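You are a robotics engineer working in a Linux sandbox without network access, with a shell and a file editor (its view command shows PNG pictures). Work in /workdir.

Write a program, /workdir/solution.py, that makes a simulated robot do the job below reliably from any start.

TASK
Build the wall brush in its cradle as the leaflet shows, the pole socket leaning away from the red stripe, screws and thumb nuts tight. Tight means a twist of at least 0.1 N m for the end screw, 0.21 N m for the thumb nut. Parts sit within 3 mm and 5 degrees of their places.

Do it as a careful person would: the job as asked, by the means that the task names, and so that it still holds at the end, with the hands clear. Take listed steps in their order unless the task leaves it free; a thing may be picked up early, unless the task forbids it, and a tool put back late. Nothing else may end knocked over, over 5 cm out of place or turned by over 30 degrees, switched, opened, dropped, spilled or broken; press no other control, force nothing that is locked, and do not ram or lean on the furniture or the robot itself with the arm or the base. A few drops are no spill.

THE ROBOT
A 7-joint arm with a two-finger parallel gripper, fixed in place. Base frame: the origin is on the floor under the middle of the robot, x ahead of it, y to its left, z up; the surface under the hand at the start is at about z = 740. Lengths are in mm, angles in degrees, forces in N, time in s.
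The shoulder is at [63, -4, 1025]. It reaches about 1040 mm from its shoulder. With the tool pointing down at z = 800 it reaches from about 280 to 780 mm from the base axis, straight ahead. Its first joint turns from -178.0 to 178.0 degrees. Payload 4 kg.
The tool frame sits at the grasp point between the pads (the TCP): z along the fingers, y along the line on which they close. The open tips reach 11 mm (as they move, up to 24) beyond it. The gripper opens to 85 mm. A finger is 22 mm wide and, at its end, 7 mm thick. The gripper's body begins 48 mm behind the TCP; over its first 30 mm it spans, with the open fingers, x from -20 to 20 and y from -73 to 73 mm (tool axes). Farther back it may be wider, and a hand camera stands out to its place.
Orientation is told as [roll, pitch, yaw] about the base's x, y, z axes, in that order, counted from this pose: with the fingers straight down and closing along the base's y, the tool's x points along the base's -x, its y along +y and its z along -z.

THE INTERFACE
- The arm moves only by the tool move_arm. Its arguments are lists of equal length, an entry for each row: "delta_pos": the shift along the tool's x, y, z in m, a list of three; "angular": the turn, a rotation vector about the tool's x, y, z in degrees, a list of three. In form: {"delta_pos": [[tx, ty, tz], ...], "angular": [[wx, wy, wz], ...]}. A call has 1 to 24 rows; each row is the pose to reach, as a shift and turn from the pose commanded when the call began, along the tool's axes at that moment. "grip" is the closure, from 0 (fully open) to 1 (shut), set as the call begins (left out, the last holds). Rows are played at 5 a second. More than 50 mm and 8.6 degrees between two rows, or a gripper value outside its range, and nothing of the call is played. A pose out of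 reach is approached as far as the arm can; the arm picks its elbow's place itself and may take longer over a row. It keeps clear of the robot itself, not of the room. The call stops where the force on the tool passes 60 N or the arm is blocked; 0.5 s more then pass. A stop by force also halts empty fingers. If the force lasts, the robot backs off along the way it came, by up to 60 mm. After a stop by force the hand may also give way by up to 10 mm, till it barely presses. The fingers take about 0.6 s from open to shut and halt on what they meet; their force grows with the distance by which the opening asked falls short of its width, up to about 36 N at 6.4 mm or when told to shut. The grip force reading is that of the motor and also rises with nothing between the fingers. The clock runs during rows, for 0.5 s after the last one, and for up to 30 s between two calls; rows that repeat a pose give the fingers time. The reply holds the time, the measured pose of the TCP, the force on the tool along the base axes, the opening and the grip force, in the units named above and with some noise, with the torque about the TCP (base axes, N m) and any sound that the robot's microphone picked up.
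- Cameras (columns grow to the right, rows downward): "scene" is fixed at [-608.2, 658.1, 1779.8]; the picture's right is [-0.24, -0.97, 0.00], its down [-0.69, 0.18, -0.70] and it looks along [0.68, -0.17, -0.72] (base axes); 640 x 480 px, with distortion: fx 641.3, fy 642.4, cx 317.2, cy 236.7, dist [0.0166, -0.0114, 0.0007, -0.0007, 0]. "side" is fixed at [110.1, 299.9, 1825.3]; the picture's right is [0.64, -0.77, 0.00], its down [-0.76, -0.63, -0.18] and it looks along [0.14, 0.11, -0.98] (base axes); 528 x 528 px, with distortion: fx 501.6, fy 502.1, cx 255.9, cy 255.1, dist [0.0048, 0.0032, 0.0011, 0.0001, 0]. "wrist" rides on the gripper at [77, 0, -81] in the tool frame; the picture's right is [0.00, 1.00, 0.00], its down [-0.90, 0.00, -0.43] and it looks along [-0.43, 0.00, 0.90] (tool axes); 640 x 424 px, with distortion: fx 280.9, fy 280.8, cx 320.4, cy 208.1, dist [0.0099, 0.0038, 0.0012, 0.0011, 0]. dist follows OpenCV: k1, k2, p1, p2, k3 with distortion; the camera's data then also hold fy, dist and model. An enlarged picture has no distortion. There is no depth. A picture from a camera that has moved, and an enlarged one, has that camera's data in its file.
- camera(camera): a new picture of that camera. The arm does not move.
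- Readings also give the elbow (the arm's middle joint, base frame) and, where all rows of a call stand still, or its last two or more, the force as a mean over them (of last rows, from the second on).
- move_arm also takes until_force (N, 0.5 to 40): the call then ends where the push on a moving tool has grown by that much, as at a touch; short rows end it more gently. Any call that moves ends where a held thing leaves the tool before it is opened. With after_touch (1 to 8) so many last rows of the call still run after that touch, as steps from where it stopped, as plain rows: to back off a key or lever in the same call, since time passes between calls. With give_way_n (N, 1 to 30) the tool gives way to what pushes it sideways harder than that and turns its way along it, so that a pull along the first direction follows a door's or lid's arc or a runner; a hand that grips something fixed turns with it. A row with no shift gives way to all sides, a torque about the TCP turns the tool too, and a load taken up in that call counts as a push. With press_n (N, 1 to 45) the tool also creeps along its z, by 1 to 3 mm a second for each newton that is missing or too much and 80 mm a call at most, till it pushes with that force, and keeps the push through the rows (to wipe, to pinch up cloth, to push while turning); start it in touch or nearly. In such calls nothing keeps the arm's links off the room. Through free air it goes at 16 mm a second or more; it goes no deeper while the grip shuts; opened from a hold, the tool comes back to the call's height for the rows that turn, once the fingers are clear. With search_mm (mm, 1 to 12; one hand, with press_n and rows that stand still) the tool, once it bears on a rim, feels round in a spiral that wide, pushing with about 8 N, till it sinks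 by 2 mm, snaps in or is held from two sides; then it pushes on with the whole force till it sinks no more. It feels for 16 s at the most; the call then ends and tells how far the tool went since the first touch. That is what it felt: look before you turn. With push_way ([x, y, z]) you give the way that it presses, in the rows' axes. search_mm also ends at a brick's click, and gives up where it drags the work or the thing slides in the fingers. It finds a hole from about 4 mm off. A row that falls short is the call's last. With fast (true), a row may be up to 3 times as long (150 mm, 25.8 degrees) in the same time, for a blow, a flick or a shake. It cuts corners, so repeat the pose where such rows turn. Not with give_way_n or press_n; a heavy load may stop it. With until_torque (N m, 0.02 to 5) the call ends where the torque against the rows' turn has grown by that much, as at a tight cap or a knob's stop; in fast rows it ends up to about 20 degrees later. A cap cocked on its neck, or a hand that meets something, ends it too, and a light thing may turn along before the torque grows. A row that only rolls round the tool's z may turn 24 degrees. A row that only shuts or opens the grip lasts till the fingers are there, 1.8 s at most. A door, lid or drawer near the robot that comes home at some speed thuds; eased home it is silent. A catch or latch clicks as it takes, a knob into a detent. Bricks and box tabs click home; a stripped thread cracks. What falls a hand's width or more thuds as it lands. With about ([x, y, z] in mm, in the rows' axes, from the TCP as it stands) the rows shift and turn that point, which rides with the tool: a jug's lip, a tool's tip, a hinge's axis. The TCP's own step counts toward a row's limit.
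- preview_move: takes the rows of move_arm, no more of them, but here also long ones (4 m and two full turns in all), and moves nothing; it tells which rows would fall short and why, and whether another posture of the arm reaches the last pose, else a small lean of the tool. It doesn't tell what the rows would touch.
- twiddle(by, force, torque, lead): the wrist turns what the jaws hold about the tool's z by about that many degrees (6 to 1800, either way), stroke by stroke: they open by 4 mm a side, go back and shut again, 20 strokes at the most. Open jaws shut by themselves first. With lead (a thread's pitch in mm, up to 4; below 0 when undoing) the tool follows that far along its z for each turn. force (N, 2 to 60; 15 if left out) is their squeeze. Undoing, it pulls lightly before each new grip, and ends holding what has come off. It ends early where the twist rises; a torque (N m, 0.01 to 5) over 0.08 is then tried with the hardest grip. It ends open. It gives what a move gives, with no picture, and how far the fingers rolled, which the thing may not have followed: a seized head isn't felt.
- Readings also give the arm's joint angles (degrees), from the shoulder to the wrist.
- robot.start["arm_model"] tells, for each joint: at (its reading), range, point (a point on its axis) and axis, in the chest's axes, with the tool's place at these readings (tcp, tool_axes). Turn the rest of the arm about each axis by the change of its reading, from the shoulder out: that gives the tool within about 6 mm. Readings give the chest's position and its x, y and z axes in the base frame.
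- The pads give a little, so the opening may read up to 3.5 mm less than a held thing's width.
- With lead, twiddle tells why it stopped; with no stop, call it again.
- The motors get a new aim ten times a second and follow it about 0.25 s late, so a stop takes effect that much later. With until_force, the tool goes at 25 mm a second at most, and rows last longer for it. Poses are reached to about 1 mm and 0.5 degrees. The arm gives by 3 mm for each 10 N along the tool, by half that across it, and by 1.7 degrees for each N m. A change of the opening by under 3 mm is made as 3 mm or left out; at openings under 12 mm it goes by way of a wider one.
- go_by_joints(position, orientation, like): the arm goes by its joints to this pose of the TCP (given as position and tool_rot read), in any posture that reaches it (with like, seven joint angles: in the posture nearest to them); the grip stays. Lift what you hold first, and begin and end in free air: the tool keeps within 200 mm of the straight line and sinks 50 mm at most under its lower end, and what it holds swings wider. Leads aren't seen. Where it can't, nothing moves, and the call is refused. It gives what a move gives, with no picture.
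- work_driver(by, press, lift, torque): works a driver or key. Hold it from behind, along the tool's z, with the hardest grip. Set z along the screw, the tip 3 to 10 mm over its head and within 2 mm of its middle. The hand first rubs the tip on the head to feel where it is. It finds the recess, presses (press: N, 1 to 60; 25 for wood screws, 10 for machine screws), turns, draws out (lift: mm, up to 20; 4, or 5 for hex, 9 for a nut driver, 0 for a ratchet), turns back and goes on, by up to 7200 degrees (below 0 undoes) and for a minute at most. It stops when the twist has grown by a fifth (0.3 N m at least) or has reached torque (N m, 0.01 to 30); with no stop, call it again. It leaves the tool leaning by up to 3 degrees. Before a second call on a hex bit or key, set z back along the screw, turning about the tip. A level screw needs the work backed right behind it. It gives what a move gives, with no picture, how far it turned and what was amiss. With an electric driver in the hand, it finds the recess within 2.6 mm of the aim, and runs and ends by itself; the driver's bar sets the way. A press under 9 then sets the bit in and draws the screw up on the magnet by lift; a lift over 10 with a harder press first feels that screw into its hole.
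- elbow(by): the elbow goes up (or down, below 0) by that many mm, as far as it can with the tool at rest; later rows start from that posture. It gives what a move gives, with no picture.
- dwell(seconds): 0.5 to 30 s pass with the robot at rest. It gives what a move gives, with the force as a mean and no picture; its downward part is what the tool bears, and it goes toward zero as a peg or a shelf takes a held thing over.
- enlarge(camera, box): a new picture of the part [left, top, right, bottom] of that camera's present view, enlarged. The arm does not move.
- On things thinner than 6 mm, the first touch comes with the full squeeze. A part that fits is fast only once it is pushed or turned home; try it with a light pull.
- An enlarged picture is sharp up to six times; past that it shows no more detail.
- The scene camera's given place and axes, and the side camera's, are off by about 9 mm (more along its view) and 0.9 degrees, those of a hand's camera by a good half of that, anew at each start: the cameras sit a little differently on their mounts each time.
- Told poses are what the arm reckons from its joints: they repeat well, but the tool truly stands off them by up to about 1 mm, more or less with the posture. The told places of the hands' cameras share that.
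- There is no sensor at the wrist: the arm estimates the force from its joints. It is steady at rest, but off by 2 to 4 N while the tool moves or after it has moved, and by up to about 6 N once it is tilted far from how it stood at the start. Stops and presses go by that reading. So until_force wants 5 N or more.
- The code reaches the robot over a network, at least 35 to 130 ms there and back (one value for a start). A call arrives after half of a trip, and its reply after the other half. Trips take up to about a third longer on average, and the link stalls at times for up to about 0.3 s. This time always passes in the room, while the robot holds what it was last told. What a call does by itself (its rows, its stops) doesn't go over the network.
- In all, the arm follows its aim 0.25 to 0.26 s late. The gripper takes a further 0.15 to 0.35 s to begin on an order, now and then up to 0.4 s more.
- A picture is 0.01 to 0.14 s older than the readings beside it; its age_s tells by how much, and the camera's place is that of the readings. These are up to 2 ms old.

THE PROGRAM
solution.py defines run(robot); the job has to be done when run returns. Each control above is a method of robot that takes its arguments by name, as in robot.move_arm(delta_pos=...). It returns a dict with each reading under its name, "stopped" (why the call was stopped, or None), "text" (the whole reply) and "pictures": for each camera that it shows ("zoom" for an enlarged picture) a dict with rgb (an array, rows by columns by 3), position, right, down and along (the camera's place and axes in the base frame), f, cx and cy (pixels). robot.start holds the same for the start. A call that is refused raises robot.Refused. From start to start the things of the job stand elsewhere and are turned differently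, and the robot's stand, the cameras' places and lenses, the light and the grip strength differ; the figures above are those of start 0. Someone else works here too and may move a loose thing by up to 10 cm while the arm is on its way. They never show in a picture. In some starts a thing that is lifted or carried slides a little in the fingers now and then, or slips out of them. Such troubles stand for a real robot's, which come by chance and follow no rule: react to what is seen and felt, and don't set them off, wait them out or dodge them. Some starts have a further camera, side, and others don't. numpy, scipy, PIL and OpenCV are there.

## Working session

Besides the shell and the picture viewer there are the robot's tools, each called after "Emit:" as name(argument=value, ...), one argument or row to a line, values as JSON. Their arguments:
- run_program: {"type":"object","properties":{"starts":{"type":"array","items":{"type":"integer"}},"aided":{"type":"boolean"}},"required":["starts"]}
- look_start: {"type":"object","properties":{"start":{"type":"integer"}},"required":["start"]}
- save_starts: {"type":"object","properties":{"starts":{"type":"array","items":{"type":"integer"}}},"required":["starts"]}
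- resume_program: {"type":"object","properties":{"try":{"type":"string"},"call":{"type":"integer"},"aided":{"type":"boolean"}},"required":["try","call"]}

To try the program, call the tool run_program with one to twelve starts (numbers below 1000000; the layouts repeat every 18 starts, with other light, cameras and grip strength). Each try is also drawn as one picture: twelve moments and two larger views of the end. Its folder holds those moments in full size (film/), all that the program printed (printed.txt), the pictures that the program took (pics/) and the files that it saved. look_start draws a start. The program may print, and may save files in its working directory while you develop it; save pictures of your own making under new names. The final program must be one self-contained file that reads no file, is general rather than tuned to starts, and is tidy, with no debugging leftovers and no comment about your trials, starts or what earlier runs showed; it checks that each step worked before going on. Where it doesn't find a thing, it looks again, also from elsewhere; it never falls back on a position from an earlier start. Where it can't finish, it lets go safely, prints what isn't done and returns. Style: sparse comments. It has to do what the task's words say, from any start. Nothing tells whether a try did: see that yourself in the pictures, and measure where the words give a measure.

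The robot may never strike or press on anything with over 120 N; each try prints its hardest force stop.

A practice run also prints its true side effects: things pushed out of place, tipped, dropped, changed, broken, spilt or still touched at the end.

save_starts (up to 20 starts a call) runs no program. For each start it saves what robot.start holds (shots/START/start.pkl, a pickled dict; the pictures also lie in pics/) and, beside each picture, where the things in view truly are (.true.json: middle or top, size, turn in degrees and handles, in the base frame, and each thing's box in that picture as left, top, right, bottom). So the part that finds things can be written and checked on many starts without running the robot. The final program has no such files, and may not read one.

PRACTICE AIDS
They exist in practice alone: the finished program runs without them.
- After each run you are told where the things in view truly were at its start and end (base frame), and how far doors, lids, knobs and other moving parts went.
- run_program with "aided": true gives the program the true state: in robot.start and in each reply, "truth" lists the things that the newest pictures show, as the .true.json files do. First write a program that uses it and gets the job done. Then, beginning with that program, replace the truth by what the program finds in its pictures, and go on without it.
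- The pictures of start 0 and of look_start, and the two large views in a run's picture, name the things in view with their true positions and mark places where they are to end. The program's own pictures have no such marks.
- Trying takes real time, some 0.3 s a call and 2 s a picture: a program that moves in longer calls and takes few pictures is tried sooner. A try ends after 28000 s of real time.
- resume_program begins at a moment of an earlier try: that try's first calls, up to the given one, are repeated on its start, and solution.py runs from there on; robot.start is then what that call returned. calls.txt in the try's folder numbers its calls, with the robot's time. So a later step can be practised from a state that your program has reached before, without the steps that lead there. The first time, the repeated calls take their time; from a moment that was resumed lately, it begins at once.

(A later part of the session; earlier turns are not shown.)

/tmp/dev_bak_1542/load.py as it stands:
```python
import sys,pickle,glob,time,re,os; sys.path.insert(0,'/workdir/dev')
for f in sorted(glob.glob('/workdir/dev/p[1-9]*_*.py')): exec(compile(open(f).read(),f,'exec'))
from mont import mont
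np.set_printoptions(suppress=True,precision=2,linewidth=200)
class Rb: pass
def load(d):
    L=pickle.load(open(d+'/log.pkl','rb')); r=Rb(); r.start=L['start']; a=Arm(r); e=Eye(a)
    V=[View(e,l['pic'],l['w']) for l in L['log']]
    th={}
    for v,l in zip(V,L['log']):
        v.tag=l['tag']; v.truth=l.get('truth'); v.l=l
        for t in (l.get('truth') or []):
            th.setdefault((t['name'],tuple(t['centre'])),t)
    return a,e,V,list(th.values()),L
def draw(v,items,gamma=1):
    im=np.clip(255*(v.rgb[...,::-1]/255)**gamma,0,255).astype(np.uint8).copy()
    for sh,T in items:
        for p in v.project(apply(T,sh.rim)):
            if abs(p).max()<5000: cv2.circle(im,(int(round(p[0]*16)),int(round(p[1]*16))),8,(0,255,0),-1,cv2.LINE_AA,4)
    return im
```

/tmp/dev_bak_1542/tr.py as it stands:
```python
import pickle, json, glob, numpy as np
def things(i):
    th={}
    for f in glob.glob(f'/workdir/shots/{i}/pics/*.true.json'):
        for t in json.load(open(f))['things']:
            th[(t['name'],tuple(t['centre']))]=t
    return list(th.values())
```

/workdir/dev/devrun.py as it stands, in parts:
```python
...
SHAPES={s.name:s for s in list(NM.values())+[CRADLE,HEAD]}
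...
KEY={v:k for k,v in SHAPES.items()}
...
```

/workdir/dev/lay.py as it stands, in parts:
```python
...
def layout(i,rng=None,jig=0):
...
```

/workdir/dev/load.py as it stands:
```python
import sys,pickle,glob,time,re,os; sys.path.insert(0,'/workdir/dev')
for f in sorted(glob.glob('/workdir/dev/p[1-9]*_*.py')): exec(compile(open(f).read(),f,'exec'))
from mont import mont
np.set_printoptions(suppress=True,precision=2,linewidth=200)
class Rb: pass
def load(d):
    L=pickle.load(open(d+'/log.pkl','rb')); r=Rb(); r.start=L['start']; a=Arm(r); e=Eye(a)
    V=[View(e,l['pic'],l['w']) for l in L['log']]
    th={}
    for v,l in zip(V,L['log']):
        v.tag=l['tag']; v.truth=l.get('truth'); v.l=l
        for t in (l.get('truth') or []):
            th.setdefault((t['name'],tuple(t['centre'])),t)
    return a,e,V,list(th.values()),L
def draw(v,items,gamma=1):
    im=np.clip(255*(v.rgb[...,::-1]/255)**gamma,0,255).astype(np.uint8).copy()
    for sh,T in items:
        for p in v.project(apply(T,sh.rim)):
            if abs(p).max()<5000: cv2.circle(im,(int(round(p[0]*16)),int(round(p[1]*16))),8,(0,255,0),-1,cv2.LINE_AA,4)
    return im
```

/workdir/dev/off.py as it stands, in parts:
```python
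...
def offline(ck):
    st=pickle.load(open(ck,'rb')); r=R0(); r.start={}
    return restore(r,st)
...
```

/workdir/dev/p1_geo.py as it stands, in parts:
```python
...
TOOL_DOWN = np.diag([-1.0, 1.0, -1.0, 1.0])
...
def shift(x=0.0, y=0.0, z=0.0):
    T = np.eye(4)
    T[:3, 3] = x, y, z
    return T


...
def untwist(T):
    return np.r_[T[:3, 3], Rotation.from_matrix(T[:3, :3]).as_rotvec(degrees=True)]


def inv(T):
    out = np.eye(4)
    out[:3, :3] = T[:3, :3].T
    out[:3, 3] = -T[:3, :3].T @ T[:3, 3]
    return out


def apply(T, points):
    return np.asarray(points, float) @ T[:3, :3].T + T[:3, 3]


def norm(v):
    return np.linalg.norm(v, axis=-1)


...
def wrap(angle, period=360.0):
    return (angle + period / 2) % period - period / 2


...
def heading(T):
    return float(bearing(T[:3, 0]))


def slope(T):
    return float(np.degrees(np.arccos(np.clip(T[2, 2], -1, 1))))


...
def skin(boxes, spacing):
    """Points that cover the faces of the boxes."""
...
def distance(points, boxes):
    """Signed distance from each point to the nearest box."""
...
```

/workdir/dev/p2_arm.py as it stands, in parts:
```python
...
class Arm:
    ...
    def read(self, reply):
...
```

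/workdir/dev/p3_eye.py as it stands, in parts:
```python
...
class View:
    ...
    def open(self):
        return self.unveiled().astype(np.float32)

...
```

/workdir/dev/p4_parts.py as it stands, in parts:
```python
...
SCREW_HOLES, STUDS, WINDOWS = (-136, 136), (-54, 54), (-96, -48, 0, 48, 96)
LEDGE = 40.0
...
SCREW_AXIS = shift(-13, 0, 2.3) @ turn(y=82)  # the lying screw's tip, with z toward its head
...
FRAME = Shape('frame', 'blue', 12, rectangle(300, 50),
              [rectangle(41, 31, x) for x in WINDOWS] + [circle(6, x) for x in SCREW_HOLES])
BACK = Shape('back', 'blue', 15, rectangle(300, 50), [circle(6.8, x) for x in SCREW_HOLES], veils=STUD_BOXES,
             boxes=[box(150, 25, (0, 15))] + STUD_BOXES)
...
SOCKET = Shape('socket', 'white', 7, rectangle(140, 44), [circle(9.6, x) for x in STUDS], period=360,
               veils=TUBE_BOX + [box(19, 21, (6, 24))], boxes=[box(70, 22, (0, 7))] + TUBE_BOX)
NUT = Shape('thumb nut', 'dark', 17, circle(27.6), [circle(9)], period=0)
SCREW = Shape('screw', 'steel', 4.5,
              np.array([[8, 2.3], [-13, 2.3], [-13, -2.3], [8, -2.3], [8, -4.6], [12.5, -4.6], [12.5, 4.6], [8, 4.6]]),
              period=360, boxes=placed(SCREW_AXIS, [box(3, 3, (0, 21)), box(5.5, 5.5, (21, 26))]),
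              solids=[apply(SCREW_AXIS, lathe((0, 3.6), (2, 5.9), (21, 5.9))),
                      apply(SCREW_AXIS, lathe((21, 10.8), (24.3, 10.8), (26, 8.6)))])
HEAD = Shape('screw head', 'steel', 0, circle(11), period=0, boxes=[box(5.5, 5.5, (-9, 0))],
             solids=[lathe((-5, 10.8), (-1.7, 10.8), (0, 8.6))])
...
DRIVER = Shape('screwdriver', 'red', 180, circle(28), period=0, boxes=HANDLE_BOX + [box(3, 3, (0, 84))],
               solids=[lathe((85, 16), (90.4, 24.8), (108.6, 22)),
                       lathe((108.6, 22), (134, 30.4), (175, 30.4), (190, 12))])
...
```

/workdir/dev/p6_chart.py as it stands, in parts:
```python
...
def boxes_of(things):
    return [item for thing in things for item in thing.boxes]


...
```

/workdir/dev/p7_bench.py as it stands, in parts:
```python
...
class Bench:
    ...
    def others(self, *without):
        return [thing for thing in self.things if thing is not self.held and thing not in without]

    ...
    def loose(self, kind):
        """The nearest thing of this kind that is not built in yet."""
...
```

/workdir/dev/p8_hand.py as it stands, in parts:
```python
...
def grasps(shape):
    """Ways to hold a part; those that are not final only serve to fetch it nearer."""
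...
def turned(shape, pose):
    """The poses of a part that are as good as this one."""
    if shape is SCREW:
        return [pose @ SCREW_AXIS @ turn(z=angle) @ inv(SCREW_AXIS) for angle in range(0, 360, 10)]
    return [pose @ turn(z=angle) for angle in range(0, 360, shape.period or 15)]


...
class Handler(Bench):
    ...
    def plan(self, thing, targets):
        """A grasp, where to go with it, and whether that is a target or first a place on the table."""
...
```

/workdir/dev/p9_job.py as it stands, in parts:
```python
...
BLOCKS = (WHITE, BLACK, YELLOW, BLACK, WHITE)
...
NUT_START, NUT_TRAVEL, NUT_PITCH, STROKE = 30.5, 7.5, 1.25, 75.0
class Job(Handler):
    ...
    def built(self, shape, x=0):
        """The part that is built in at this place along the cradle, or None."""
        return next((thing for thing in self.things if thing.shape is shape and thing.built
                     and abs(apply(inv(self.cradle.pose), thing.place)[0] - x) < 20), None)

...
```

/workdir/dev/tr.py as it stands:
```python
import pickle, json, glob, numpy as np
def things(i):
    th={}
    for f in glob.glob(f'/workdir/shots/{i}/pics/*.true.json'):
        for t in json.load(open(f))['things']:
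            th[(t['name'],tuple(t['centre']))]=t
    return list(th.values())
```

```bash
cd /workdir; cat dev/p9_*.py; cat dev/devrun.py dev/off.py dev/lay.py dev/build.py dev/n.sh
```

```text
# ---------------------------------------------------------------- the job

BLOCKS = (WHITE, BLACK, YELLOW, BLACK, WHITE)
SCREW_TWIST, NUT_TWIST = 0.25, 0.32
NUT_START, NUT_TRAVEL, NUT_PITCH, STROKE = 30.5, 7.5, 1.25, 75.0


class Job(Handler):
    def __init__(self, robot):
        super().__init__(robot)
        self.tight, self.hand_clear = set(), False

    def built(self, shape, x=0):
        """The part that is built in at this place along the cradle, or None."""
        return next((thing for thing in self.things if thing.shape is shape and thing.built
                     and abs(apply(inv(self.cradle.pose), thing.place)[0] - x) < 20), None)

    def remeasure(self, thing, around=None):
        """Fits a built part afresh from where the hand is; True if it is in its place."""
        view = self.view_of(thing.shape, thing.pose) if around is None else self.eye.look(around)
        veils = boxes_of(self.others(thing, self.cradle))
        if self.held:
            veils += placed(self.arm.pose @ self.in_hand, self.held.shape.boxes)
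        pose, share = fit(thing.shape, thing.pose, [view], (2, 2, 0.05, 0.02, 0.02, 0.6), (4, 2, 1, 0.6), veils)
        note('remeasure', thing.shape.name, share, untwist(inv(thing.pose) @ pose), err(thing.shape, pose), show=(view, thing.shape, pose))  #dev
        found = share > 0.4 and np.less(gap(pose, thing.pose), (5, 4)).all()
        if found:
            thing.pose = pose
        return found

    def confirm(self, check, thing):
        """Makes the check from here, and if it fails, from two other places."""
        for skip in (0, 12):
            if check(thing):
                return True
            self.travel(self.vantage(thing.place, 230, skip))
        return check(thing)

    def build_in(self, pose):
        thing = self.release(pose)
        if not self.confirm(self.remeasure, thing):
            raise Trouble(f'the {thing.shape.name} is not seen in its place')
        thing.built = True

    def lay_frame(self):
        place = self.cradle.pose @ shift(z=LEDGE)
        target = self.take(FRAME, turned(FRAME, place))
        self.travel(self.tool_for(shift(z=26) @ target))
        self.check_hold()
        self.seat(target, 12)
        self.build_in(place)

    def set_block(self, shape, x):
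        frame, window = self.built(FRAME), shift(x, 0, FRAME.top - 38)
        target = self.take(shape, turned(shape, frame.pose @ window))
        self.travel(self.tool_for(shift(z=62) @ target))
        self.arm.line(self.tool_for(shift(z=50) @ target))
        self.check_hold()
        self.remeasure(frame, surround(apply(frame.pose, [x, 0, FRAME.top]), 80))
        target = alike(shape, frame.pose @ window, target)
        self.arm.settle(self.tool_for(shift(z=42) @ target), 0.9)
        if self.arm.line(self.tool_for(shift(z=19) @ target), step=3, until_force=8):
            raise Trouble('the bristles missed the window')
        self.seat(target, 15)
        self.build_in(target)

    def lay_back(self):
        place = self.built(FRAME).pose @ shift(z=FRAME.top)
        target = self.take(BACK, turned(BACK, place))
        self.travel(self.tool_for(shift(z=30) @ target))
        self.check_hold()
        self.seat(target, 13)
        self.build_in(place)
        self.travel(self.vantage(place[:3, 3], 280))
        self.remeasure(self.built(BACK))

    def find_head(self, head):
        """Measures where a screw's head stands; False if there is none."""
        view = self.eye.look(surround(head.place, 20))
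        veils = placed(self.arm.pose @ self.in_hand, self.held.shape.boxes) if self.held else ()
        pose, mark = snug(HEAD, head.pose, view, (2, 2, 0.3, 0, 0, 0), veils)
        note('head', mark, untwist(inv(head.pose) @ pose), show=(view, HEAD, pose))  #dev
        if mark > 0.5:
            head.pose = pose
        return mark > 0.5

    def stand_screw(self, x):
        hole = self.built(BACK).pose @ shift(x, 0, BACK.top)

        def sunk(depth):
            return hole @ shift(z=-depth) @ inv(SCREW_AXIS)

        target = self.take(SCREW, turned(SCREW, sunk(4)))
        self.travel(self.tool_for(shift(z=36) @ target))
        self.check_hold()
        self.seat(alike(SCREW, sunk(8), target), 13)
        self.things.remove(self.release(sunk(17)))
        head = Thing(HEAD, hole @ shift(z=9), built=True)
        if not self.confirm(self.find_head, head):
            raise Trouble('the screw does not stand in its hole')
        self.things.append(head)

    def poised(self, head, height, roll):
        """The tool straight down with the bit's tip this high over the head and the last joint near roll."""
        poses = [tool_pose(head.place + UP * height, yaw) @ shift(*-self.in_hand[:3, 3]) for yaw in range(0, 360, 10)]
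        return poses[np.abs(self.arm.posture(poses)[0][:, 6] - roll).argmin()]

    def drive_screw(self, x):
        arm, head, level = self.arm, self.built(HEAD, x), self.built(BACK).place[2] + BACK.top
        if not self.held:
            self.take(DRIVER, turned(DRIVER, shift(z=20) @ head.pose))
        seen = False
        for roll in (30, -50, 110):
            self.travel(self.poised(head, 32, roll))
            self.check_hold()
            if not self.find_head(head):
                continue
            seen = True
            arm.settle(self.poised(head, 5, roll), 0.5, self.in_hand[:3, 3])
            for _ in range(6):
                stopped = arm.call('work_driver', by=3600, press=10, lift=4, torque=SCREW_TWIST)['stopped']
                if stopped:
                    break
            ended = arm.pose
            arm.line(shift(z=30) @ ended, step=6)
            self.check_hold()
            arm.unwind()
            tip = (ended @ self.in_hand)[:3, 3]
            note('driven', stopped, tip - head.place, tip[2] - level, self.in_hand[:3, 3])  #dev
            if norm((tip - head.place)[:2]) < 6:
                head.pose[2, 3] = level + np.clip(tip[2] - level + 2.8, 4, 9)
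                if stopped and 'twist' in stopped and tip[2] - level < 3.3:
                    return self.tight.add(x)
        if not seen:
            self.things.remove(head)
        raise Trouble('the screw did not come tight' if seen else 'the screw is not in its hole')

    def driver_stowed(self):
        return any(thing.shape is DRIVER for thing in self.others())

    def stow_driver(self):
        if self.held:
            self.put_away()
        elif self.loose(DRIVER).shape is not DRIVER:
            self.go_for(self.loose(DRIVER), [])

    def set_socket(self):
        back = self.built(BACK)
        self.take(SOCKET, [back.pose @ shift(z=BACK.top)])
        self.travel(self.tool_for(back.pose @ shift(z=BACK.top + 42)))
        self.check_hold()
        self.remeasure(back)
        self.seat(back.pose @ shift(z=BACK.top), 25)
        self.build_in(back.pose @ shift(z=BACK.top))

    def stroke_start(self, x, sunk=0.0):
        """The tool's pose on a nut, such that a stroke from there clears the socket's tube."""
        nut, spin = self.built(BACK).pose @ shift(x, 0, NUT_START), 55 if x < 0 else 200
        return shift(z=-sunk) @ min((nut @ pinch(28, 6, spin + side, 0) for side in (0, 180)),
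                                    key=lambda pose: abs(self.arm.posture(pose @ turn(z=STROKE / 2))[0][0, 6]))

    def stroke(self, start, torque=NUT_TWIST, by=STROKE):
        """Turns a nut by one stroke and rolls back; returns how far that draws it down and whether the twist rose."""
        arm = self.arm
        reply = arm.call('twiddle', by=by, force=15, torque=torque, lead=NUT_PITCH)
        arm.asked = arm.opening
        arm.line(start, spin=8)
        return reply['fingers rolled'] / 360 * NUT_PITCH, 'twist' in (reply['stopped'] or '')

    def find_nut(self, nut):
        """Measures how high a nut sits on its stud; False if it is not there."""
        view = self.view_of(NUT, nut.pose)
        pose, share = fit(NUT, nut.pose, [view], (0.5, 0.5, 5, 0.02, 0.02, 0))
        note('nut', share, untwist(inv(nut.pose) @ pose), err(NUT, pose), show=(view, NUT, pose))  #dev
        if share > 0.3:
            nut.pose = shift(z=pose[2, 3] - nut.place[2]) @ nut.pose
        return share > 0.3

    def confirm_nut(self, nut):
        """Lifts the hand off the nut and returns how far the nut is down."""
        self.arm.line(shift(z=30) @ self.arm.pose, step=8)
        if not self.confirm(self.find_nut, nut):
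            nut.built, self.sought = False, nut
            raise Trouble('the thumb nut is not on its stud')
        return self.sunk(nut)

    def sunk(self, nut):
        return self.built(BACK).place[2] + NUT_START - nut.place[2]

    def start_nut(self, x):
        back = self.built(BACK)

        def target():
            return shift(*apply(back.pose, [x, 0, NUT_START])) @ turn(z=heading(self.stroke_start(x) @ self.in_hand))

        self.take(NUT, turned(NUT, back.pose @ shift(x, 0, NUT_START)))
        self.travel(self.tool_for(shift(z=32) @ target()))
        self.check_hold()
        self.remeasure(back)
        self.seat(target(), 10)
        nut = self.held
        nut.pose, nut.built, self.held, self.arm.load = target(), True, None, None
        self.stroke(self.arm.pose)
        self.confirm_nut(nut)

    def tighten_nut(self, x):
        arm, nut = self.arm, self.built(NUT, x)
        sunk, firm = np.clip(self.sunk(nut), 0, NUT_TRAVEL), 0
        if gap(arm.pose, shift(z=30) @ self.stroke_start(x, sunk))[0] > 8:
            arm.grip(44)
            self.travel(shift(z=30) @ self.stroke_start(x, sunk))
        arm.line(shift(z=22) @ self.stroke_start(x, sunk))
        if arm.line(self.stroke_start(x, sunk), step=4, until_force=9):
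            raise Trouble('the fingers met something at the thumb nut')
        for _ in range(44):
            drawn, rose = self.stroke(self.stroke_start(x, sunk))
            sunk, firm = min(sunk + drawn, NUT_TRAVEL), firm + 1 if rose else 0
            if firm == 2:
                self.stroke(self.stroke_start(x, sunk), NUT_TWIST + 0.15, 30)
                break
        nut.pose = shift(z=self.sunk(nut) - sunk) @ nut.pose
        if self.confirm_nut(nut) < NUT_TRAVEL - 2.5 or firm < 2:
            raise Trouble('the thumb nut is not tight on the socket')
        self.tight.add(x)

    def stand_back(self):
        self.travel(self.vantage(self.built(BACK).place, 330))
        self.hand_clear = True

    def steps_left(self):
        """The steps that are not done, in their order, each as its name, its method and the method's arguments."""
        steps = [(self.cradle, 'finding the cradle', self.get_bearings),
                 (self.built(FRAME), 'the frame', self.lay_frame)]
        steps += [(self.built(shape, x), f'the {shape.name} at {x} mm', self.set_block, shape, x)
                  for shape, x in zip(BLOCKS, WINDOWS)]
        steps += [(self.built(BACK), 'the back', self.lay_back)]
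        steps += [(self.built(HEAD, x), f'the screw at {x} mm', self.stand_screw, x) for x in SCREW_HOLES]
        steps += [(x in self.tight, f'tightening the screw at {x} mm', self.drive_screw, x) for x in SCREW_HOLES]
        steps += [(self.driver_stowed(), 'putting the screwdriver back', self.stow_driver),
                  (self.built(SOCKET), 'the socket', self.set_socket)]
        for x in STUDS:
            steps += [(self.built(NUT, x), f'the thumb nut at {x} mm', self.start_nut, x),
                      (x in self.tight, f'tightening the thumb nut at {x} mm', self.tighten_nut, x)]
        steps += [(self.hand_clear, 'taking the hand away', self.stand_back)]
        return [step for done, *step in steps if not done]

    def free_hand(self):
        """Recovers from a step that went wrong; as a last resort it lowers what it holds and lets go."""
        for _ in range(4):
            try:
                return self.recover()
            except Exception as trouble:
                print(f'recovering: {trouble}')
                note('TROUBLE recovering', trouble, '' if isinstance(trouble, Trouble) else traceback.format_exc())  #dev
        if self.held:
            with contextlib.suppress(Trouble):
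                self.arm.line(shift(z=self.level - self.arm.pose[2, 3]) @ self.arm.pose, step=5, until_force=8)
                self.release(self.arm.pose @ self.in_hand)

    def build(self):
        tries = collections.Counter()
        while self.steps_left():
            name, method, *arguments = self.steps_left()[0]
            tries[name] += 1
            if tries[name] > 6:
                return
            try:
                method(*arguments)
                stepped(self, name)  #dev
            except Exception as trouble:
                print(f'{name}: {trouble}')
                note('TROUBLE', name, trouble, '' if isinstance(trouble, Trouble) else traceback.format_exc())  #dev
                self.free_hand()
                stepped(self, 'recovery')  #dev


def run(robot):
    job = Job(robot)
    job.build()
    left = [step[0] for step in job.steps_left()]
    print('Not done: ' + '; '.join(left) if left else 'The brush is built.')


import pickle, base64, time, traceback
np.set_printoptions(suppress=True, precision=1, linewidth=200)
NM={'brush frame':FRAME,'brush back':BACK,'vinyl bristle block':WHITE,'concrete bristle block':BLACK,'grout bristle block':YELLOW,'pole socket':SOCKET,'thumb nut':NUT,'tool block':TOOL_BLOCK,'end screw':SCREW,'frame rest':REST,'screw block':SCREW_BLOCK,'leaflet':LEAFLET,'cross screwdriver':DRIVER}
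SHAPES={s.name:s for s in list(NM.values())+[CRADLE,HEAD]}
SHAPES.update({f'{k.name}#{i}':s for k in list(SHAPES.values()) for i,s in enumerate(k.fallen)})
KEY={v:k for k,v in SHAPES.items()}
DEV=dict(n=0,truth=[],log=[],shown=0)
def err(shape,pose):
    pose=pose@shape.rest; shape=shape.kind
    c=[t for t in DEV['truth'] if NM.get(t['name']) is shape]
    if not c: return ''
    pts=skin(shape.boxes,50); mid=apply(pose,(pts.min(0)+pts.max(0))/2)
    t=min(c,key=lambda t:norm(mid-t['centre']))
    return f"[true {np.array(t['centre'])-mid} y{wrap(t['yaw']-heading(pose),shape.period or 1e-9):.0f} t{t['tilt']}]"
def note(*a,show=None):
    line=f"{DEV['n']} "+' '.join(f'{x:.2f}' if isinstance(x,(float,np.floating)) else str(x) for x in a)
    open('notes.txt','a').write(line+'\n')
    if show:
        v,sh,T=show; im=np.clip(v.colours[...,::-1],0,255).astype(np.uint8).copy()
        for p in v.project(apply(T,contour(v,sh,T)[0])):
            if abs(p).max()<5000: cv2.circle(im,(int(round(p[0]*16)),int(round(p[1]*16))),10,(0,255,0),-1,cv2.LINE_AA,4)
        cv2.imwrite(f"fit_{DEV['n']:04d}_{a[0]}.jpg",im)
class Proxy:
    def __init__(s,robot): s._r=robot; s.clock=0; s.start=robot.start; s.Refused=robot.Refused
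    def __getattr__(s,name):
        f=getattr(s._r,name)
        def g(**k):
            DEV['n']+=1
            r=f(**k); s.clock=r.get('clock') or s.clock
            if r.get('position') is not None: open('moves.txt','a').write(f"{DEV['n']} {name} {len(k.get('delta_pos',[]))} {np.array(k.get('delta_pos',[[0]])[-1])*1000} {np.array(k.get('angular',[[0]])[-1])} -> {r['position']} {r['tool_rot']} F{r['contact_force']} M{r.get('moment')} w{r['gripper_width']} q{r['joint angles']} {r['stopped'] or ''}\n")
            if r.get('truth') and r.get('pictures'): DEV['truth']=r['truth']
            if name not in('move_arm','enlarge','elbow') and (name!='twiddle' or r['stopped']): note(name,k,r['text'][:900].replace('\n',' | '))
            elif r.get('stopped') and 'until_force' not in k: note('stopped',r['stopped'])
            for l in r['text'].split('\n'):
                if 'sound' in l or 'thud' in l or 'click' in l: note('sound',l[:200])
            return r
        return g
def dump(job,i):
    st=dict(i=i,n=DEV['n'],things=[(KEY[t.shape],t.pose,t.built) for t in job.things],error=job.eye.error,balance=job.eye.balance,
            outline=job.outline,level=job.level,middle=getattr(job,'middle',0),asked=job.arm.asked,load=job.arm.load,
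            held=job.things.index(job.held) if job.held else None,in_hand=job.in_hand,tight=job.tight,reply={k:v for k,v in job.arm.reply.items() if k not in('pictures','truth')},
            start={k:(v if k!='pictures' else {'wrist':dict(v['wrist'],rgb=v['wrist']['rgb'].shape)}) for k,v in job.arm.robot.start.items() if k!='truth'})
    pickle.dump(st,open(f"ck_{DEV['n']:04d}_{i}.pkl",'wb'))
def restore(robot,st):
    now=robot.start; s=st['start']; s['pictures']['wrist']['rgb']=np.zeros(s['pictures']['wrist']['rgb'],np.uint8)
    robot.start=s; job=Job(robot)
    job.arm.read(now if now.get('position') is not None else st.get('reply',{})); job.tight=st.get('tight',set())
    job.things=[Thing(SHAPES[n],p,b) for n,p,b in st['things']]; job.cradle=job.things[0]
    job.eye.error,job.eye.balance,job.outline,job.level,job.middle,job.unknown=st['error'],st['balance'],st['outline'],st['level'],st['middle'],0.0
    job.arm.asked,job.arm.load,job.in_hand=st['asked'],st['load'],st['in_hand']; job.held=None if st['held'] is None else job.things[st['held']]
    DEV['n']=st['n']; return job
class Halt(BaseException): pass
def stepped(job,name):
    note('== done',name,job.arm.robot.clock,round(time.process_time())); DEV['i']=DEV.get('i',0)+1; dump(job,DEV['i'])
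    if name==LAST: raise Halt
def run(robot):
    robot=Proxy(robot)
    if STATE: st=pickle.loads(base64.b64decode(STATE)); job=restore(robot,st); DEV['i']=st['i']
    else: job=Job(robot)
    DEV['job']=job
    try: experiment(job) if 'experiment' in globals() else job.build()
    except Halt: pass
    left=[step[0] for step in job.steps_left()]; note('END',left[:2]); print('Not done: '+left[0] if left else 'The brush is built.')
import os; os.chdir('/tmp')
exec(open('/workdir/dev/load.py').read())
exec(open('/workdir/dev/devrun.py').read())
class R0:
    start={}; Refused=Exception
def offline(ck):
    st=pickle.load(open(ck,'rb')); r=R0(); r.start={}
    return restore(r,st)
def note(*a,show=None): print(*a)

import json
def picture(job,f,opening):
    m=json.load(open(f[:-4]+'.json')); m['rgb']=cv2.imread(f)[...,::-1]; return View(job.eye,m,opening)
def drawsil(v,items,crop=None):
    im=np.clip(v.colours[...,::-1],0,255).astype(np.uint8).copy()
    for sh,T,col in items:
        for p in v.project(apply(T,contour(v,sh,T)[0])): cv2.circle(im,(int(round(p[0]*16)),int(round(p[1]*16))),9,col,-1,cv2.LINE_AA,4)
    if crop:
        c=v.project(items[0][1][:3,3]); k=scale_at(v,items[0][1][:3,3])*crop/160
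        im=cv2.warpAffine(im,np.array([[k,0,c[0]-160*k],[0,k,c[1]-160*k]]),(320,320),flags=cv2.WARP_INVERSE_MAP|cv2.INTER_LINEAR)
    return im
# synthetic jobs from the saved starts (planning tests only)
exec(open('/workdir/dev/off.py').read())
from tr import things as true_things
STRIPE=[(304,446),(375,375),(456,380),(430,375),(445,375),(445,446),(370,426),(445,304),(339,410),(386,441),(375,446),(304,446),(410,340),(447,287),(410,340),(445,375),(303,437),(430,199)]
def layout(i,rng=None,jig=0):
    s=pickle.load(open(f'/workdir/shots/{i}/start.pkl','rb')); r=R0(); r.start=s; job=Job(r)
    rng=rng or np.random.default_rng(i)
    C=shift(*STRIPE[i],740)@turn(z=-90 if i==17 else -45)@shift(y=34)
    job.cradle=Thing(CRADLE,C,True); job.unknown=0; job.things=[job.cradle,Thing(LEAFLET,C@shift(-40,228))]
    job.outline=apply(C,[[560,-200,0],[560,450,0],[-560,450,0],[-560,-200,0]])[:,:2]
    T=true_things(i); names=[t['name'] for t in T]
    for t in T:
        sh=NM.get(t['name'])
        if sh in(None,LEAFLET,DRIVER): continue
        P=shift(*t['centre'][:2],740)@turn(z=rng.uniform(0,360) if sh is SCREW else t['yaw'])
        if sh is SOCKET: P=P@shift(y=-15)
        if sh is FRAME: P=shift(z=12)@P
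        job.things.append(Thing(sh,P))
    if 'screw block' not in names: job.things.append(Thing(SCREW_BLOCK,C@shift(250,-34)))
    if 'tool block' not in names:
        for k in range(200):
            P=C@shift(rng.uniform(340,420),rng.uniform(-80,80))@turn(z=rng.uniform(60,120))
            if distance(apply(P,skin(TOOL_BLOCK.boxes,20)),boxes_of(job.things)).min()>15: break
        job.things.append(Thing(TOOL_BLOCK,P))
    job.things.append(Thing(DRIVER,[t for t in job.things if t.shape is TOOL_BLOCK][0].pose@shift(z=6)))
    if jig:
      for t in job.things:
        if t.shape in (SCREW,NUT,SOCKET,WHITE,BLACK,YELLOW):
          for k in range(50):
            P=shift(*rng.uniform(-jig,jig,2))@t.pose@turn(z=rng.uniform(0,360))
            c=apply(P,skin(t.shape.boxes,12))
            if distance(c,boxes_of(job.others(t))).min()>20 and inset(job.outline,c).min()>0 and 245<norm((P[:3,3]-job.arm.shoulder)[:2])<860: t.pose=P; break
    return job
def assemble(job):
    F=job.cradle.pose@shift(z=LEDGE); xs={WHITE:[-96,96],BLACK:[-48,48],YELLOW:[0]}
    for t in job.things:
        if t.shape is FRAME: t.pose,t.built=F,True
        if t.shape is BACK: t.pose,t.built=F@shift(z=12),True
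        if t.shape in xs: t.pose,t.built=F@shift(xs[t.shape].pop(),0,-26),True
if __name__=='__main__':
  for i in range(18):
    job=layout(i); C=inv(job.cradle.pose)
    print(i,int(norm((job.cradle.place-job.arm.shoulder)[:2])),[(t.shape.name[:6],*apply(C,t.place)[:2].astype(int).tolist()) for t in job.things if t.shape in(SCREW,NUT,SOCKET,TOOL_BLOCK)],set(t['tilt'] for t in true_things(i) if t['name']=='end screw'))
"""build.py final | dev [last] [ck.pkl] [experiment.py]"""
import sys,glob,base64
src=''.join(open(f).read() for f in sorted(glob.glob('/workdir/dev/p[1-9]*_*.py')))
if sys.argv[1]=='final':
    src=''.join(l for l in src.splitlines(True) if not l.rstrip().endswith('#dev'))
else:
    a=sys.argv[2:]; last=[x for x in a if not x.endswith(('.pkl','.py'))]; ck=[x for x in a if x.endswith('.pkl')]; ex=[x for x in a if x.endswith('.py')]
    src+=open('/workdir/dev/devrun.py').read()+f"\nLAST={last[0] if last else None!r}\nSTATE={base64.b64encode(open(ck[0],'rb').read()) if ck else None!r}\n"
    for e in ex: src+=open(e).read()
compile(src,'solution.py','exec'); open('/workdir/solution.py','w').write(src)
#!/bin/bash
# short view of a try's notes
sed -E 's/\| (gripper_force|joint angles|elbow|chest position|chest axes|clock|tool_rot): [^|]*//g; s/stopped in row [0-9]+: the force o/F/' /workdir/runs/$1/notes.txt | cut -c1-${2:-230}
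```

```bash
cd /workdir; nproc; ls runs | tail -30; cat > /tmp/t1.py <<'E'
exec(open('/workdir/dev/off.py').read())
import time
for k in SHAPES.values():
    if isinstance(k,Fallen):
        t=time.time(); g=grasps(k)
        print(KEY[k],len(g),sum(x.final for x in g),[ (round(slope(x.pose@TOOL_DOWN)),round(slope(k.righted@x.pose@TOOL_DOWN))) for x in g if x.final][:12],round(time.time()-t,2))
for ck in ['020_start21/ck_0199_7.pkl','020_start23/ck_0203_7.pkl']:
    job=offline('/workdir/runs/'+ck)
    th=job.loose(BACK); place=job.built(FRAME).pose@shift(z=12)
    t=time.time()
    try:
        g,tg,d=job.plan(th,turned(BACK,place)); print(ck,d,g.spare,untwist(g.pose@TOOL_DOWN),untwist(tg),time.time()-t)
    except Trouble as e: print(ck,e,time.time()-t)
E
python3 /tmp/t1.py
```

```text
2
007_start0
008_start0
008_start17
008_start4
009_start0
009_start17
009_start4
010_start0
010_start17
010_start4
010_start8
011_start17
012_start17
013_start17
014_start17
015_start17
016_start17
017_start17
018_start17
019_start17
020_start19
020_start20
020_start21
020_start23
020_start24
020_start25
020_start26
020_start27
021_start19
022_start19
white block#0 54 16 [(40, 41), (36, 45), (32, 49), (28, 53), (24, 57), (20, 61), (16, 65), (32, 49), (36, 45), (40, 41), (44, 37), (48, 33)] 0.01
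white block#1 56 17 [(44, 37), (40, 41), (36, 45), (32, 49), (28, 53), (24, 57), (20, 61), (16, 65), (32, 49), (36, 45), (40, 41), (44, 37)] 0.01
white block#2 46 2 [(40, 59), (36, 63)] 0.0
black block#0 54 16 [(40, 41), (36, 45), (32, 49), (28, 53), (24, 57), (20, 61), (16, 65), (32, 49), (36, 45), (40, 41), (44, 37), (48, 33)] 0.01
black block#1 56 17 [(44, 37), (40, 41), (36, 45), (32, 49), (28, 53), (24, 57), (20, 61), (16, 65), (32, 49), (36, 45), (40, 41), (44, 37)] 0.01
black block#2 46 2 [(40, 59), (36, 63)] 0.0
yellow block#0 54 16 [(40, 41), (36, 45), (32, 49), (28, 53), (24, 57), (20, 61), (16, 65), (32, 49), (36, 45), (40, 41), (44, 37), (48, 33)] 0.0
yellow block#1 56 17 [(44, 37), (40, 41), (36, 45), (32, 49), (28, 53), (24, 57), (20, 61), (16, 65), (32, 49), (36, 45), (40, 41), (44, 37)] 0.0
yellow block#2 46 2 [(40, 59), (36, 63)] 0.0
socket#0 54 23 [(16, 54), (20, 50), (24, 46), (28, 42), (32, 38), (36, 34), (40, 30), (44, 26), (48, 22), (52, 18), (56, 14), (60, 10)] 0.01
socket#1 54 1 [(64, 52)] 0.0
thumb nut#0 54 8 [(40, 50), (36, 54), (32, 58), (28, 62), (52, 38), (56, 34), (60, 30), (64, 26)] 0.01
thumb nut#1 52 7 [(40, 50), (36, 54), (32, 58), (28, 62), (52, 38), (56, 34), (60, 30)] 0.0
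screwdriver#0 54 16 [(40, 48), (36, 52), (32, 56), (28, 60), (24, 64), (24, 64), (28, 60), (32, 56), (36, 52), (40, 48), (44, 44), (48, 40)] 0.0
plan back (30, 8, array([ 0. ,  0. , 22.9,  0. ,  0. ,  0. ]))
020_start21/ck_0199_7.pkl True 8 [ 0.   0.  22.9  0.   0.   0. ] [468.9 400.2 792.    0.    0.  -45.2] 0.7404158115386963
plan back None
020_start23/ck_0203_7.pkl False 16 [ 0.   1.1 23.5 -3.   0.   0. ] [243.  556.2 740.    0.    0.  140. ] 0.6409695148468018
```

```bash
cd /workdir; cat > /tmp/t2.py <<'E'
__name__='x'
exec(open('/workdir/dev/lay.py').read())
import time,sys
def note(*a,show=None): pass
def attempt(job,th,targets,tag):
    t=time.time(); hops=[]
    p0,s0=th.pose,th.shape
    try:
        for k in range(5):
            g,tg,d=job.plan(th,targets); hops.append(('D' if d else 'f')+str(g.spare))
            if d and isinstance(th.shape,Fallen):
                th.pose=tg@inv(th.shape.righted); th.shape=th.shape.following
            elif d: break
            else: th.pose=tg
    except Trouble as e: hops.append('FAIL')
    th.pose,th.shape=p0,s0
    return f'{tag}:{"".join(hops)}'+(f'({time.time()-t:.0f}s)' if time.time()-t>3 else '')
def whole(job):
    out=[]; C=job.cradle.pose; F=C@shift(z=LEDGE); B=F@shift(z=12)
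    th=job.loose(FRAME); out.append(attempt(job,th,turned(FRAME,F),'fr')); th.pose,th.built=F,True
    for sh,x in zip(BLOCKS,WINDOWS):
        th=job.loose(sh); P=F@shift(x,0,-26); out.append(attempt(job,th,turned(sh,P),'b')); th.pose,th.built=P,True
    th=job.loose(BACK); out.append(attempt(job,th,turned(BACK,B),'back')); th.pose,th.built=B,True
    for x in SCREW_HOLES:
        th=job.loose(SCREW); hole=B@shift(x,0,15); out.append(attempt(job,th,turned(SCREW,hole@shift(z=-4)@inv(SCREW_AXIS)),'s')); th.shape,th.pose,th.built=HEAD,hole@shift(z=9),True
    th=job.loose(DRIVER)
    for x in SCREW_HOLES: out.append(attempt(job,th,turned(DRIVER,B@shift(x,0,44)),'drv'))
    th=job.loose(SOCKET); P=B@shift(z=15); out.append(attempt(job,th,[P],'sock')); th.pose,th.built=P,True
    for x in STUDS:
        th=job.loose(NUT); P=B@shift(x,0,NUT_START); out.append(attempt(job,th,turned(NUT,P),'n')); th.pose,th.built=P@shift(z=-7),True
    return out
if len(sys.argv)>1:
  for i in range(int(sys.argv[1]),18,2):
    for jig in (0,60):
        job=layout(i,np.random.default_rng(i+100),jig)
        job.chart=None
        try: print(i,jig,' '.join(whole(job)),flush=True)
        except Exception as e: print(i,jig,'ERR',repr(e),[t.shape.name for t in job.things])
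E
(python3 /tmp/t2.py 0 > /tmp/t2a.txt 2>&1 &  python3 /tmp/t2.py 1 > /tmp/t2b.txt 2>&1; wait); cat /tmp/t2a.txt /tmp/t2b.txt | cut -c1-250
```

```text
0 0 fr:D16 b:D16 b:D16 b:D16 b:D16 b:D16 back:D16 s:D16 s:D16 drv:D16 drv:D16 sock:D16 n:D16 n:D16
0 60 fr:D16 b:D16 b:D16 b:D16 b:D16 b:D16 back:D16 s:D16 s:f16D16 drv:D16 drv:D16 sock:D16 n:D16 n:D16
2 0 fr:D16 b:D16 b:D16 b:D16 b:D16 b:D16 back:D16 s:f16D16(4s) s:D16 drv:FAIL drv:FAIL sock:D16 n:D16 n:D16
2 60 fr:D16 b:D16 b:D16 b:D16 b:D16 b:D16 back:D16 s:D16 s:D16 drv:FAIL drv:FAIL sock:D16 n:D16 n:D16
4 0 fr:D16 b:D16 b:D16 b:D16 b:D16 b:D16 back:D16 s:D16 s:D16 drv:D16 drv:D16 sock:D16 n:D16 n:D16
4 60 fr:D16 b:D16 b:D16 b:D16 b:D16 b:D16 back:D16 s:D16 s:f16D16(6s) drv:D16 drv:D16 sock:D16 n:D16 n:D16
6 0 fr:D16 b:D16 b:D16 b:f16D16 b:D16 b:D16 back:D16 s:f16D16(7s) s:D16 drv:D16 drv:D16 sock:D16 n:D16 n:D16
6 60 fr:D16 b:D16 b:D16 b:f16D16 b:D16 b:D16 back:D16 s:D16 s:D16 drv:D16 drv:D16 sock:D16 n:D16 n:D16
8 0 fr:D16 b:D16 b:D16 b:D16 b:f16D16 b:D16 back:D16 s:D16 s:D16 drv:D16 drv:D16 sock:D16 n:D16 n:D16
8 60 fr:D16 b:D16 b:D16 b:D16 b:f16D16 b:D16 back:D16 s:f16D16(5s) s:f16D16 drv:D16 drv:D16 sock:D16 n:D16 n:D16
10 0 fr:D16 b:D16 b:D16 b:D16 b:D16 b:f16D16 back:D16 s:D16 s:D16 drv:D16 drv:D16 sock:D16 n:D16 n:D16
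10 60 fr:D16 b:D16 b:D16 b:D16 b:D16 b:D16 back:D16 s:D16 s:D16 drv:D16 drv:D16 sock:D16 n:D16 n:D16
12 0 fr:D16 b:D16 b:D16 b:D16 b:D16 b:D16 back:f16D16(7s) s:f16D16(5s) s:f16D16(5s) drv:D16 drv:D16 sock:D16 n:D16 n:D16
12 60 fr:D16 b:D16 b:D16 b:D16 b:D16 b:D16 back:f16D16(7s) s:D16 s:D16 drv:D16 drv:D16 sock:D16 n:D16 n:D16
14 0 fr:D16 b:D16 b:D16 b:D16 b:D16 b:D16 back:D16 s:f16D16(5s) s:D16 drv:D16 drv:D16 sock:D16 n:D16 n:D16
14 60 fr:D16 b:D16 b:D16 b:D16 b:D16 b:D16 back:D16 s:f16D16(5s) s:D16 drv:D16 drv:D16 sock:D16 n:D16 n:D16
16 0 fr:D16 b:D16 b:D16 b:D16 b:D16 b:D16 back:D16 s:D16 s:D16 drv:D16 drv:D16 sock:D16 n:f16D16(8s) n:D16
16 60 fr:D16 b:D16 b:D16 b:D16 b:f16D16 b:D16 back:D16 s:D16 s:D16 drv:D16 drv:D16 sock:D16 n:D16 n:D16
1 0 fr:D16 b:D16 b:D16 b:D16 b:D16 b:D16 back:D16 s:f16D16(4s) s:FAIL drv:D16 drv:D16 sock:D16 n:D16 n:D16
1 60 fr:D16 b:D16 b:D16 b:D16 b:D16 b:D16 back:D16 s:D16 s:D16 drv:D16 drv:D16 sock:D16 n:D16 n:D16
3 0 fr:D16 b:D16 b:D16 b:D16 b:D16 b:D16 back:D16 s:f16D16(5s) s:D16 drv:D16 drv:D16 sock:D16 n:D16 n:D16
3 60 fr:D16 b:D16 b:D16 b:D16 b:D16 b:D16 back:D16 s:f16D16(6s) s:D16 drv:D16 drv:D16 sock:D16 n:D16 n:D16
5 0 fr:D16 b:D16 b:f16D16 b:D16 b:D16 b:D16 back:f16D16 s:D16 s:D16 drv:D16 drv:D16 sock:D16 n:D16 n:D16
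5 60 fr:D16 b:D16 b:f16D16 b:D16 b:D16 b:D16 back:f16D16 s:D16 s:D16 drv:D16 drv:D16 sock:D16 n:D16 n:D16
7 0 fr:D16 b:D16 b:D16 b:D16 b:D16 b:D16 back:D16 s:D16 s:D16 drv:D16 drv:D16 sock:D16 n:D16 n:D16
7 60 fr:D16 b:D16 b:D16 b:D16 b:D16 b:D16 back:D16 s:f16D16(5s) s:D16 drv:D16 drv:D16 sock:D16 n:D16 n:D16
9 0 fr:D16 b:D16 b:D16 b:f16D16 b:D16 b:D16 back:D16 s:D16 s:D16 drv:D16 drv:D16 sock:D16 n:D16 n:D16
9 60 fr:D16 b:D16 b:D16 b:f16D16 b:f16D16 b:D16 back:D16 s:f16D16(3s) s:D16 drv:D16 drv:D16 sock:D16 n:D16 n:D16
11 0 fr:D16 b:D16 b:D16 b:D16 b:D16 b:D16 back:D16 s:f16D16 s:D16 drv:D16 drv:D16 sock:D16 n:D16 n:D16
11 60 fr:D16 b:D16 b:D16 b:D16 b:D16 b:D16 back:D16 s:f16D16(4s) s:D16 drv:D16 drv:D16 sock:D16 n:D16 n:D16
13 0 fr:D16 b:D16 b:D16 b:FAIL b:D16 b:D16 back:D16 s:D16 s:f16D16(5s) drv:D16 drv:D16 sock:D16 n:D16 n:f16D16(10s)
13 60 fr:D16 b:D16 b:D16 b:f16D16 b:D16 b:D16 back:D16 s:D16 s:D16 drv:D16 drv:D16 sock:D16 n:D16 n:f16D16(9s)
15 0 fr:D16 b:D16 b:D16 b:D16 b:D16 b:f16D16 back:D16 s:f16D16(7s) s:FAIL drv:FAIL drv:FAIL sock:D16 n:D16 n:D16
15 60 fr:D16 b:D16 b:D16 b:D16 b:D16 b:D16 back:D16 s:f16D16(7s) s:FAIL drv:FAIL drv:FAIL sock:D16 n:D16 n:D16
17 0 fr:D16 b:D16 b:D16 b:D16 b:D16 b:D16 back:D16 s:D16 s:f16D16(6s) drv:D16 drv:D16 sock:D16 n:D16 n:D16
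17 60 fr:D16 b:D16 b:D16 b:f16D16 b:D16 b:D16 back:D16 s:D16 s:f16D16(4s) drv:D16 drv:D16 sock:D16 n:D16 n:D16
```

```bash
cd /workdir; cat > /tmp/t3.py <<'E'
import sys; sys.argv=['x']
exec(open('/tmp/t2.py').read())
for i in (1,2,13,15):
    job=layout(i,np.random.default_rng(i+100),0); C=inv(job.cradle.pose)
    print(i,[t['name'] for t in true_things(i) if t['name'] in('tool block','cross screwdriver','screw block')])
    for t in job.things: print('   ',t.shape.name,apply(C,t.place).round(),round(wrap(heading(C@t.pose))),'r',round(norm((t.place-job.arm.shoulder)[:2])), 'gap',round(float(distance(apply(t.pose,skin(t.shape.boxes,8)),boxes_of(job.others(t))).min()),1))
print([ (i,round(norm(np.array(t['centre'][:2])-layout(i).arm.shoulder[:2]))) for i in range(18) for t in true_things(i) if t['name'] in('tool block',)])
E
python3 /tmp/t3.py; cat dev/tr.py
```

```text
1 ['cross screwdriver', 'tool block', 'screw block']
    cradle [0. 0. 0.] 0 r 524 gap 10.2
    leaflet [-40. 228.   0.] 0 r 754 gap -1.0
    frame [  -5. -158.   12.] -5 r 367 gap 0.0
    white block [-409. -110.    0.] 84 r 611 gap 49.9
    black block [-310.  -79.    0.] 143 r 567 gap 35.3
    yellow block [-303.    7.    0.] -2 r 632 gap 39.9
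    black block [-238.   85.    0.] 37 r 668 gap 46.9
    white block [-222.  -88.    0.] 157 r 509 gap 35.4
    back [-21. 129.   0.] -5 r 654 gap 46.4
    socket [222. 172.   0.] -39 r 717 gap 0.2
    screw [-61. -65.   0.] 25 r 468 gap 9.5
    thumb nut [ 256. -129.    0.] 115 r 447 gap 58.4
    screw [ 55. -64.   0.] 174 r 458 gap 11.9
    thumb nut [244.  57.   0.] -59 r 613 gap 37.7
    tool block [ 385. -112.    0.] 71 r 534 gap 0.9
    screw block [250. -34.   0.] 0 r 530 gap 45.3
    frame rest [  -5. -158.    0.] -5 r 367 gap 0.0
    screwdriver [ 385. -112.    6.] 71 r 534 gap -32.0
2 []
    cradle [-0.  0.  0.] 0 r 583 gap 38.7
    leaflet [-40. 228.   0.] 0 r 811 gap 20.4
    frame [ -20. -129.   12.] -1 r 454 gap 0.0
    white block [-240. -174.    0.] 121 r 468 gap 33.7
    black block [-272.  -97.    0.] 108 r 551 gap 33.7
    yellow block [-368.  -56.    0.] -43 r 636 gap 48.2
    black block [-257.    8.    0.] 108 r 639 gap 46.2
    white block [-243.  107.    0.] 146 r 728 gap 40.2
    back [-30. 116.   0.] 3 r 699 gap 32.5
    socket [273. 178.   0.] 113 r 812 gap 47.7
    screw [ 54. 192.   0.] 103 r 777 gap 20.3
    thumb nut [  11. -203.    0.] -92 r 380 gap 34.7
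    screw [ 186. -176.    0.] -104 r 452 gap 42.5
    thumb nut [ 191. -106.    0.] 171 r 518 gap 42.6
    frame rest [ -20. -129.    0.] -1 r 454 gap 0.0
    screw block [250. -34.   0.] 0 r 608 gap 42.6
    tool block [406. -32.   0.] 101 r 690 gap 0.9
    screwdriver [406. -32.   6.] 101 r 690 gap -32.0
13 []
    cradle [-0.  0.  0.] 0 r 515 gap 20.4
    leaflet [-40. 228.   0.] 0 r 739 gap -10.3
    frame [ -17. -103.   12.] 5 r 411 gap 0.0
    white block [-218. -112.    0.] -63 r 425 gap 29.8
    black block [-396.  -78.    0.] 87 r 541 gap 122.3
    yellow block [-236.  245.    0.] 135 r 773 gap -6.0
    black block [-332.   85.    0.] 83 r 650 gap 70.6
    white block [-235.  151.    0.] 120 r 681 gap 36.2
    back [ -1. 136.   0.] -9 r 650 gap 42.4
    socket [343.  71.   0.] -112 r 714 gap 17.3
    screw [ 190. -125.    0.] 70 r 466 gap 52.1
    thumb nut [247. 141.   0.] -136 r 725 gap 74.7
    screw [334. -62.   0.] 99 r 604 gap 26.5
    thumb nut [  33. -186.    0.] -168 r 341 gap 46.4
    frame rest [ -17. -103.    0.] 5 r 411 gap 0.0
    screw block [250. -34.   0.] 0 r 574 gap 30.9
    tool block [404. -47.   0.] 115 r 664 gap 0.9
    screwdriver [404. -47.   6.] 115 r 664 gap -32.0
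15 ['cross screwdriver', 'screw block']
    cradle [0. 0. 0.] 0 r 572 gap 3.5
    leaflet [-40. 228.   0.] 0 r 800 gap 17.9
    frame [ -29. -121.   12.] 4 r 451 gap 0.0
    white block [-249.  182.    0.] 24 r 792 gap 24.7
    black block [-187.   26.    0.] -4 r 624 gap 3.5
    yellow block [-272.  -93.    0.] -130 r 547 gap 67.8
    black block [-380.   47.    0.] 108 r 722 gap 74.7
    white block [-270.   83.    0.] -164 r 706 gap 43.2
    back [-25. 160.   0.] 9 r 732 gap 17.7
    socket [199. 108.   0.] -67 r 710 gap 24.5
    screw [-70.  77.   0.] -62 r 652 gap 17.5
    thumb nut [98. 69.  0.] 103 r 649 gap 7.7
    screw [380. 119.   0.] -98 r 792 gap 34.9
    thumb nut [ 267. -138.    0.] -170 r 513 gap 70.0
    frame rest [   0. -129.    0.] 0 r 443 gap 0.0
    screw block [250. -34.   0.] 0 r 596 gap 19.4
    tool block [349.  20.   0.] 85 r 691 gap 0.9
    screwdriver [349.  20.   6.] 85 r 691 gap -32.0
[(0, 512), (1, 534), (4, 599), (5, 632), (7, 648), (8, 560), (10, 612), (11, 512), (12, 603), (14, 651)]
import pickle, json, glob, numpy as np
def things(i):
    th={}
    for f in glob.glob(f'/workdir/shots/{i}/pics/*.true.json'):
        for t in json.load(open(f))['things']:
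            th[(t['name'],tuple(t['centre']))]=t
    return list(th.values())
```

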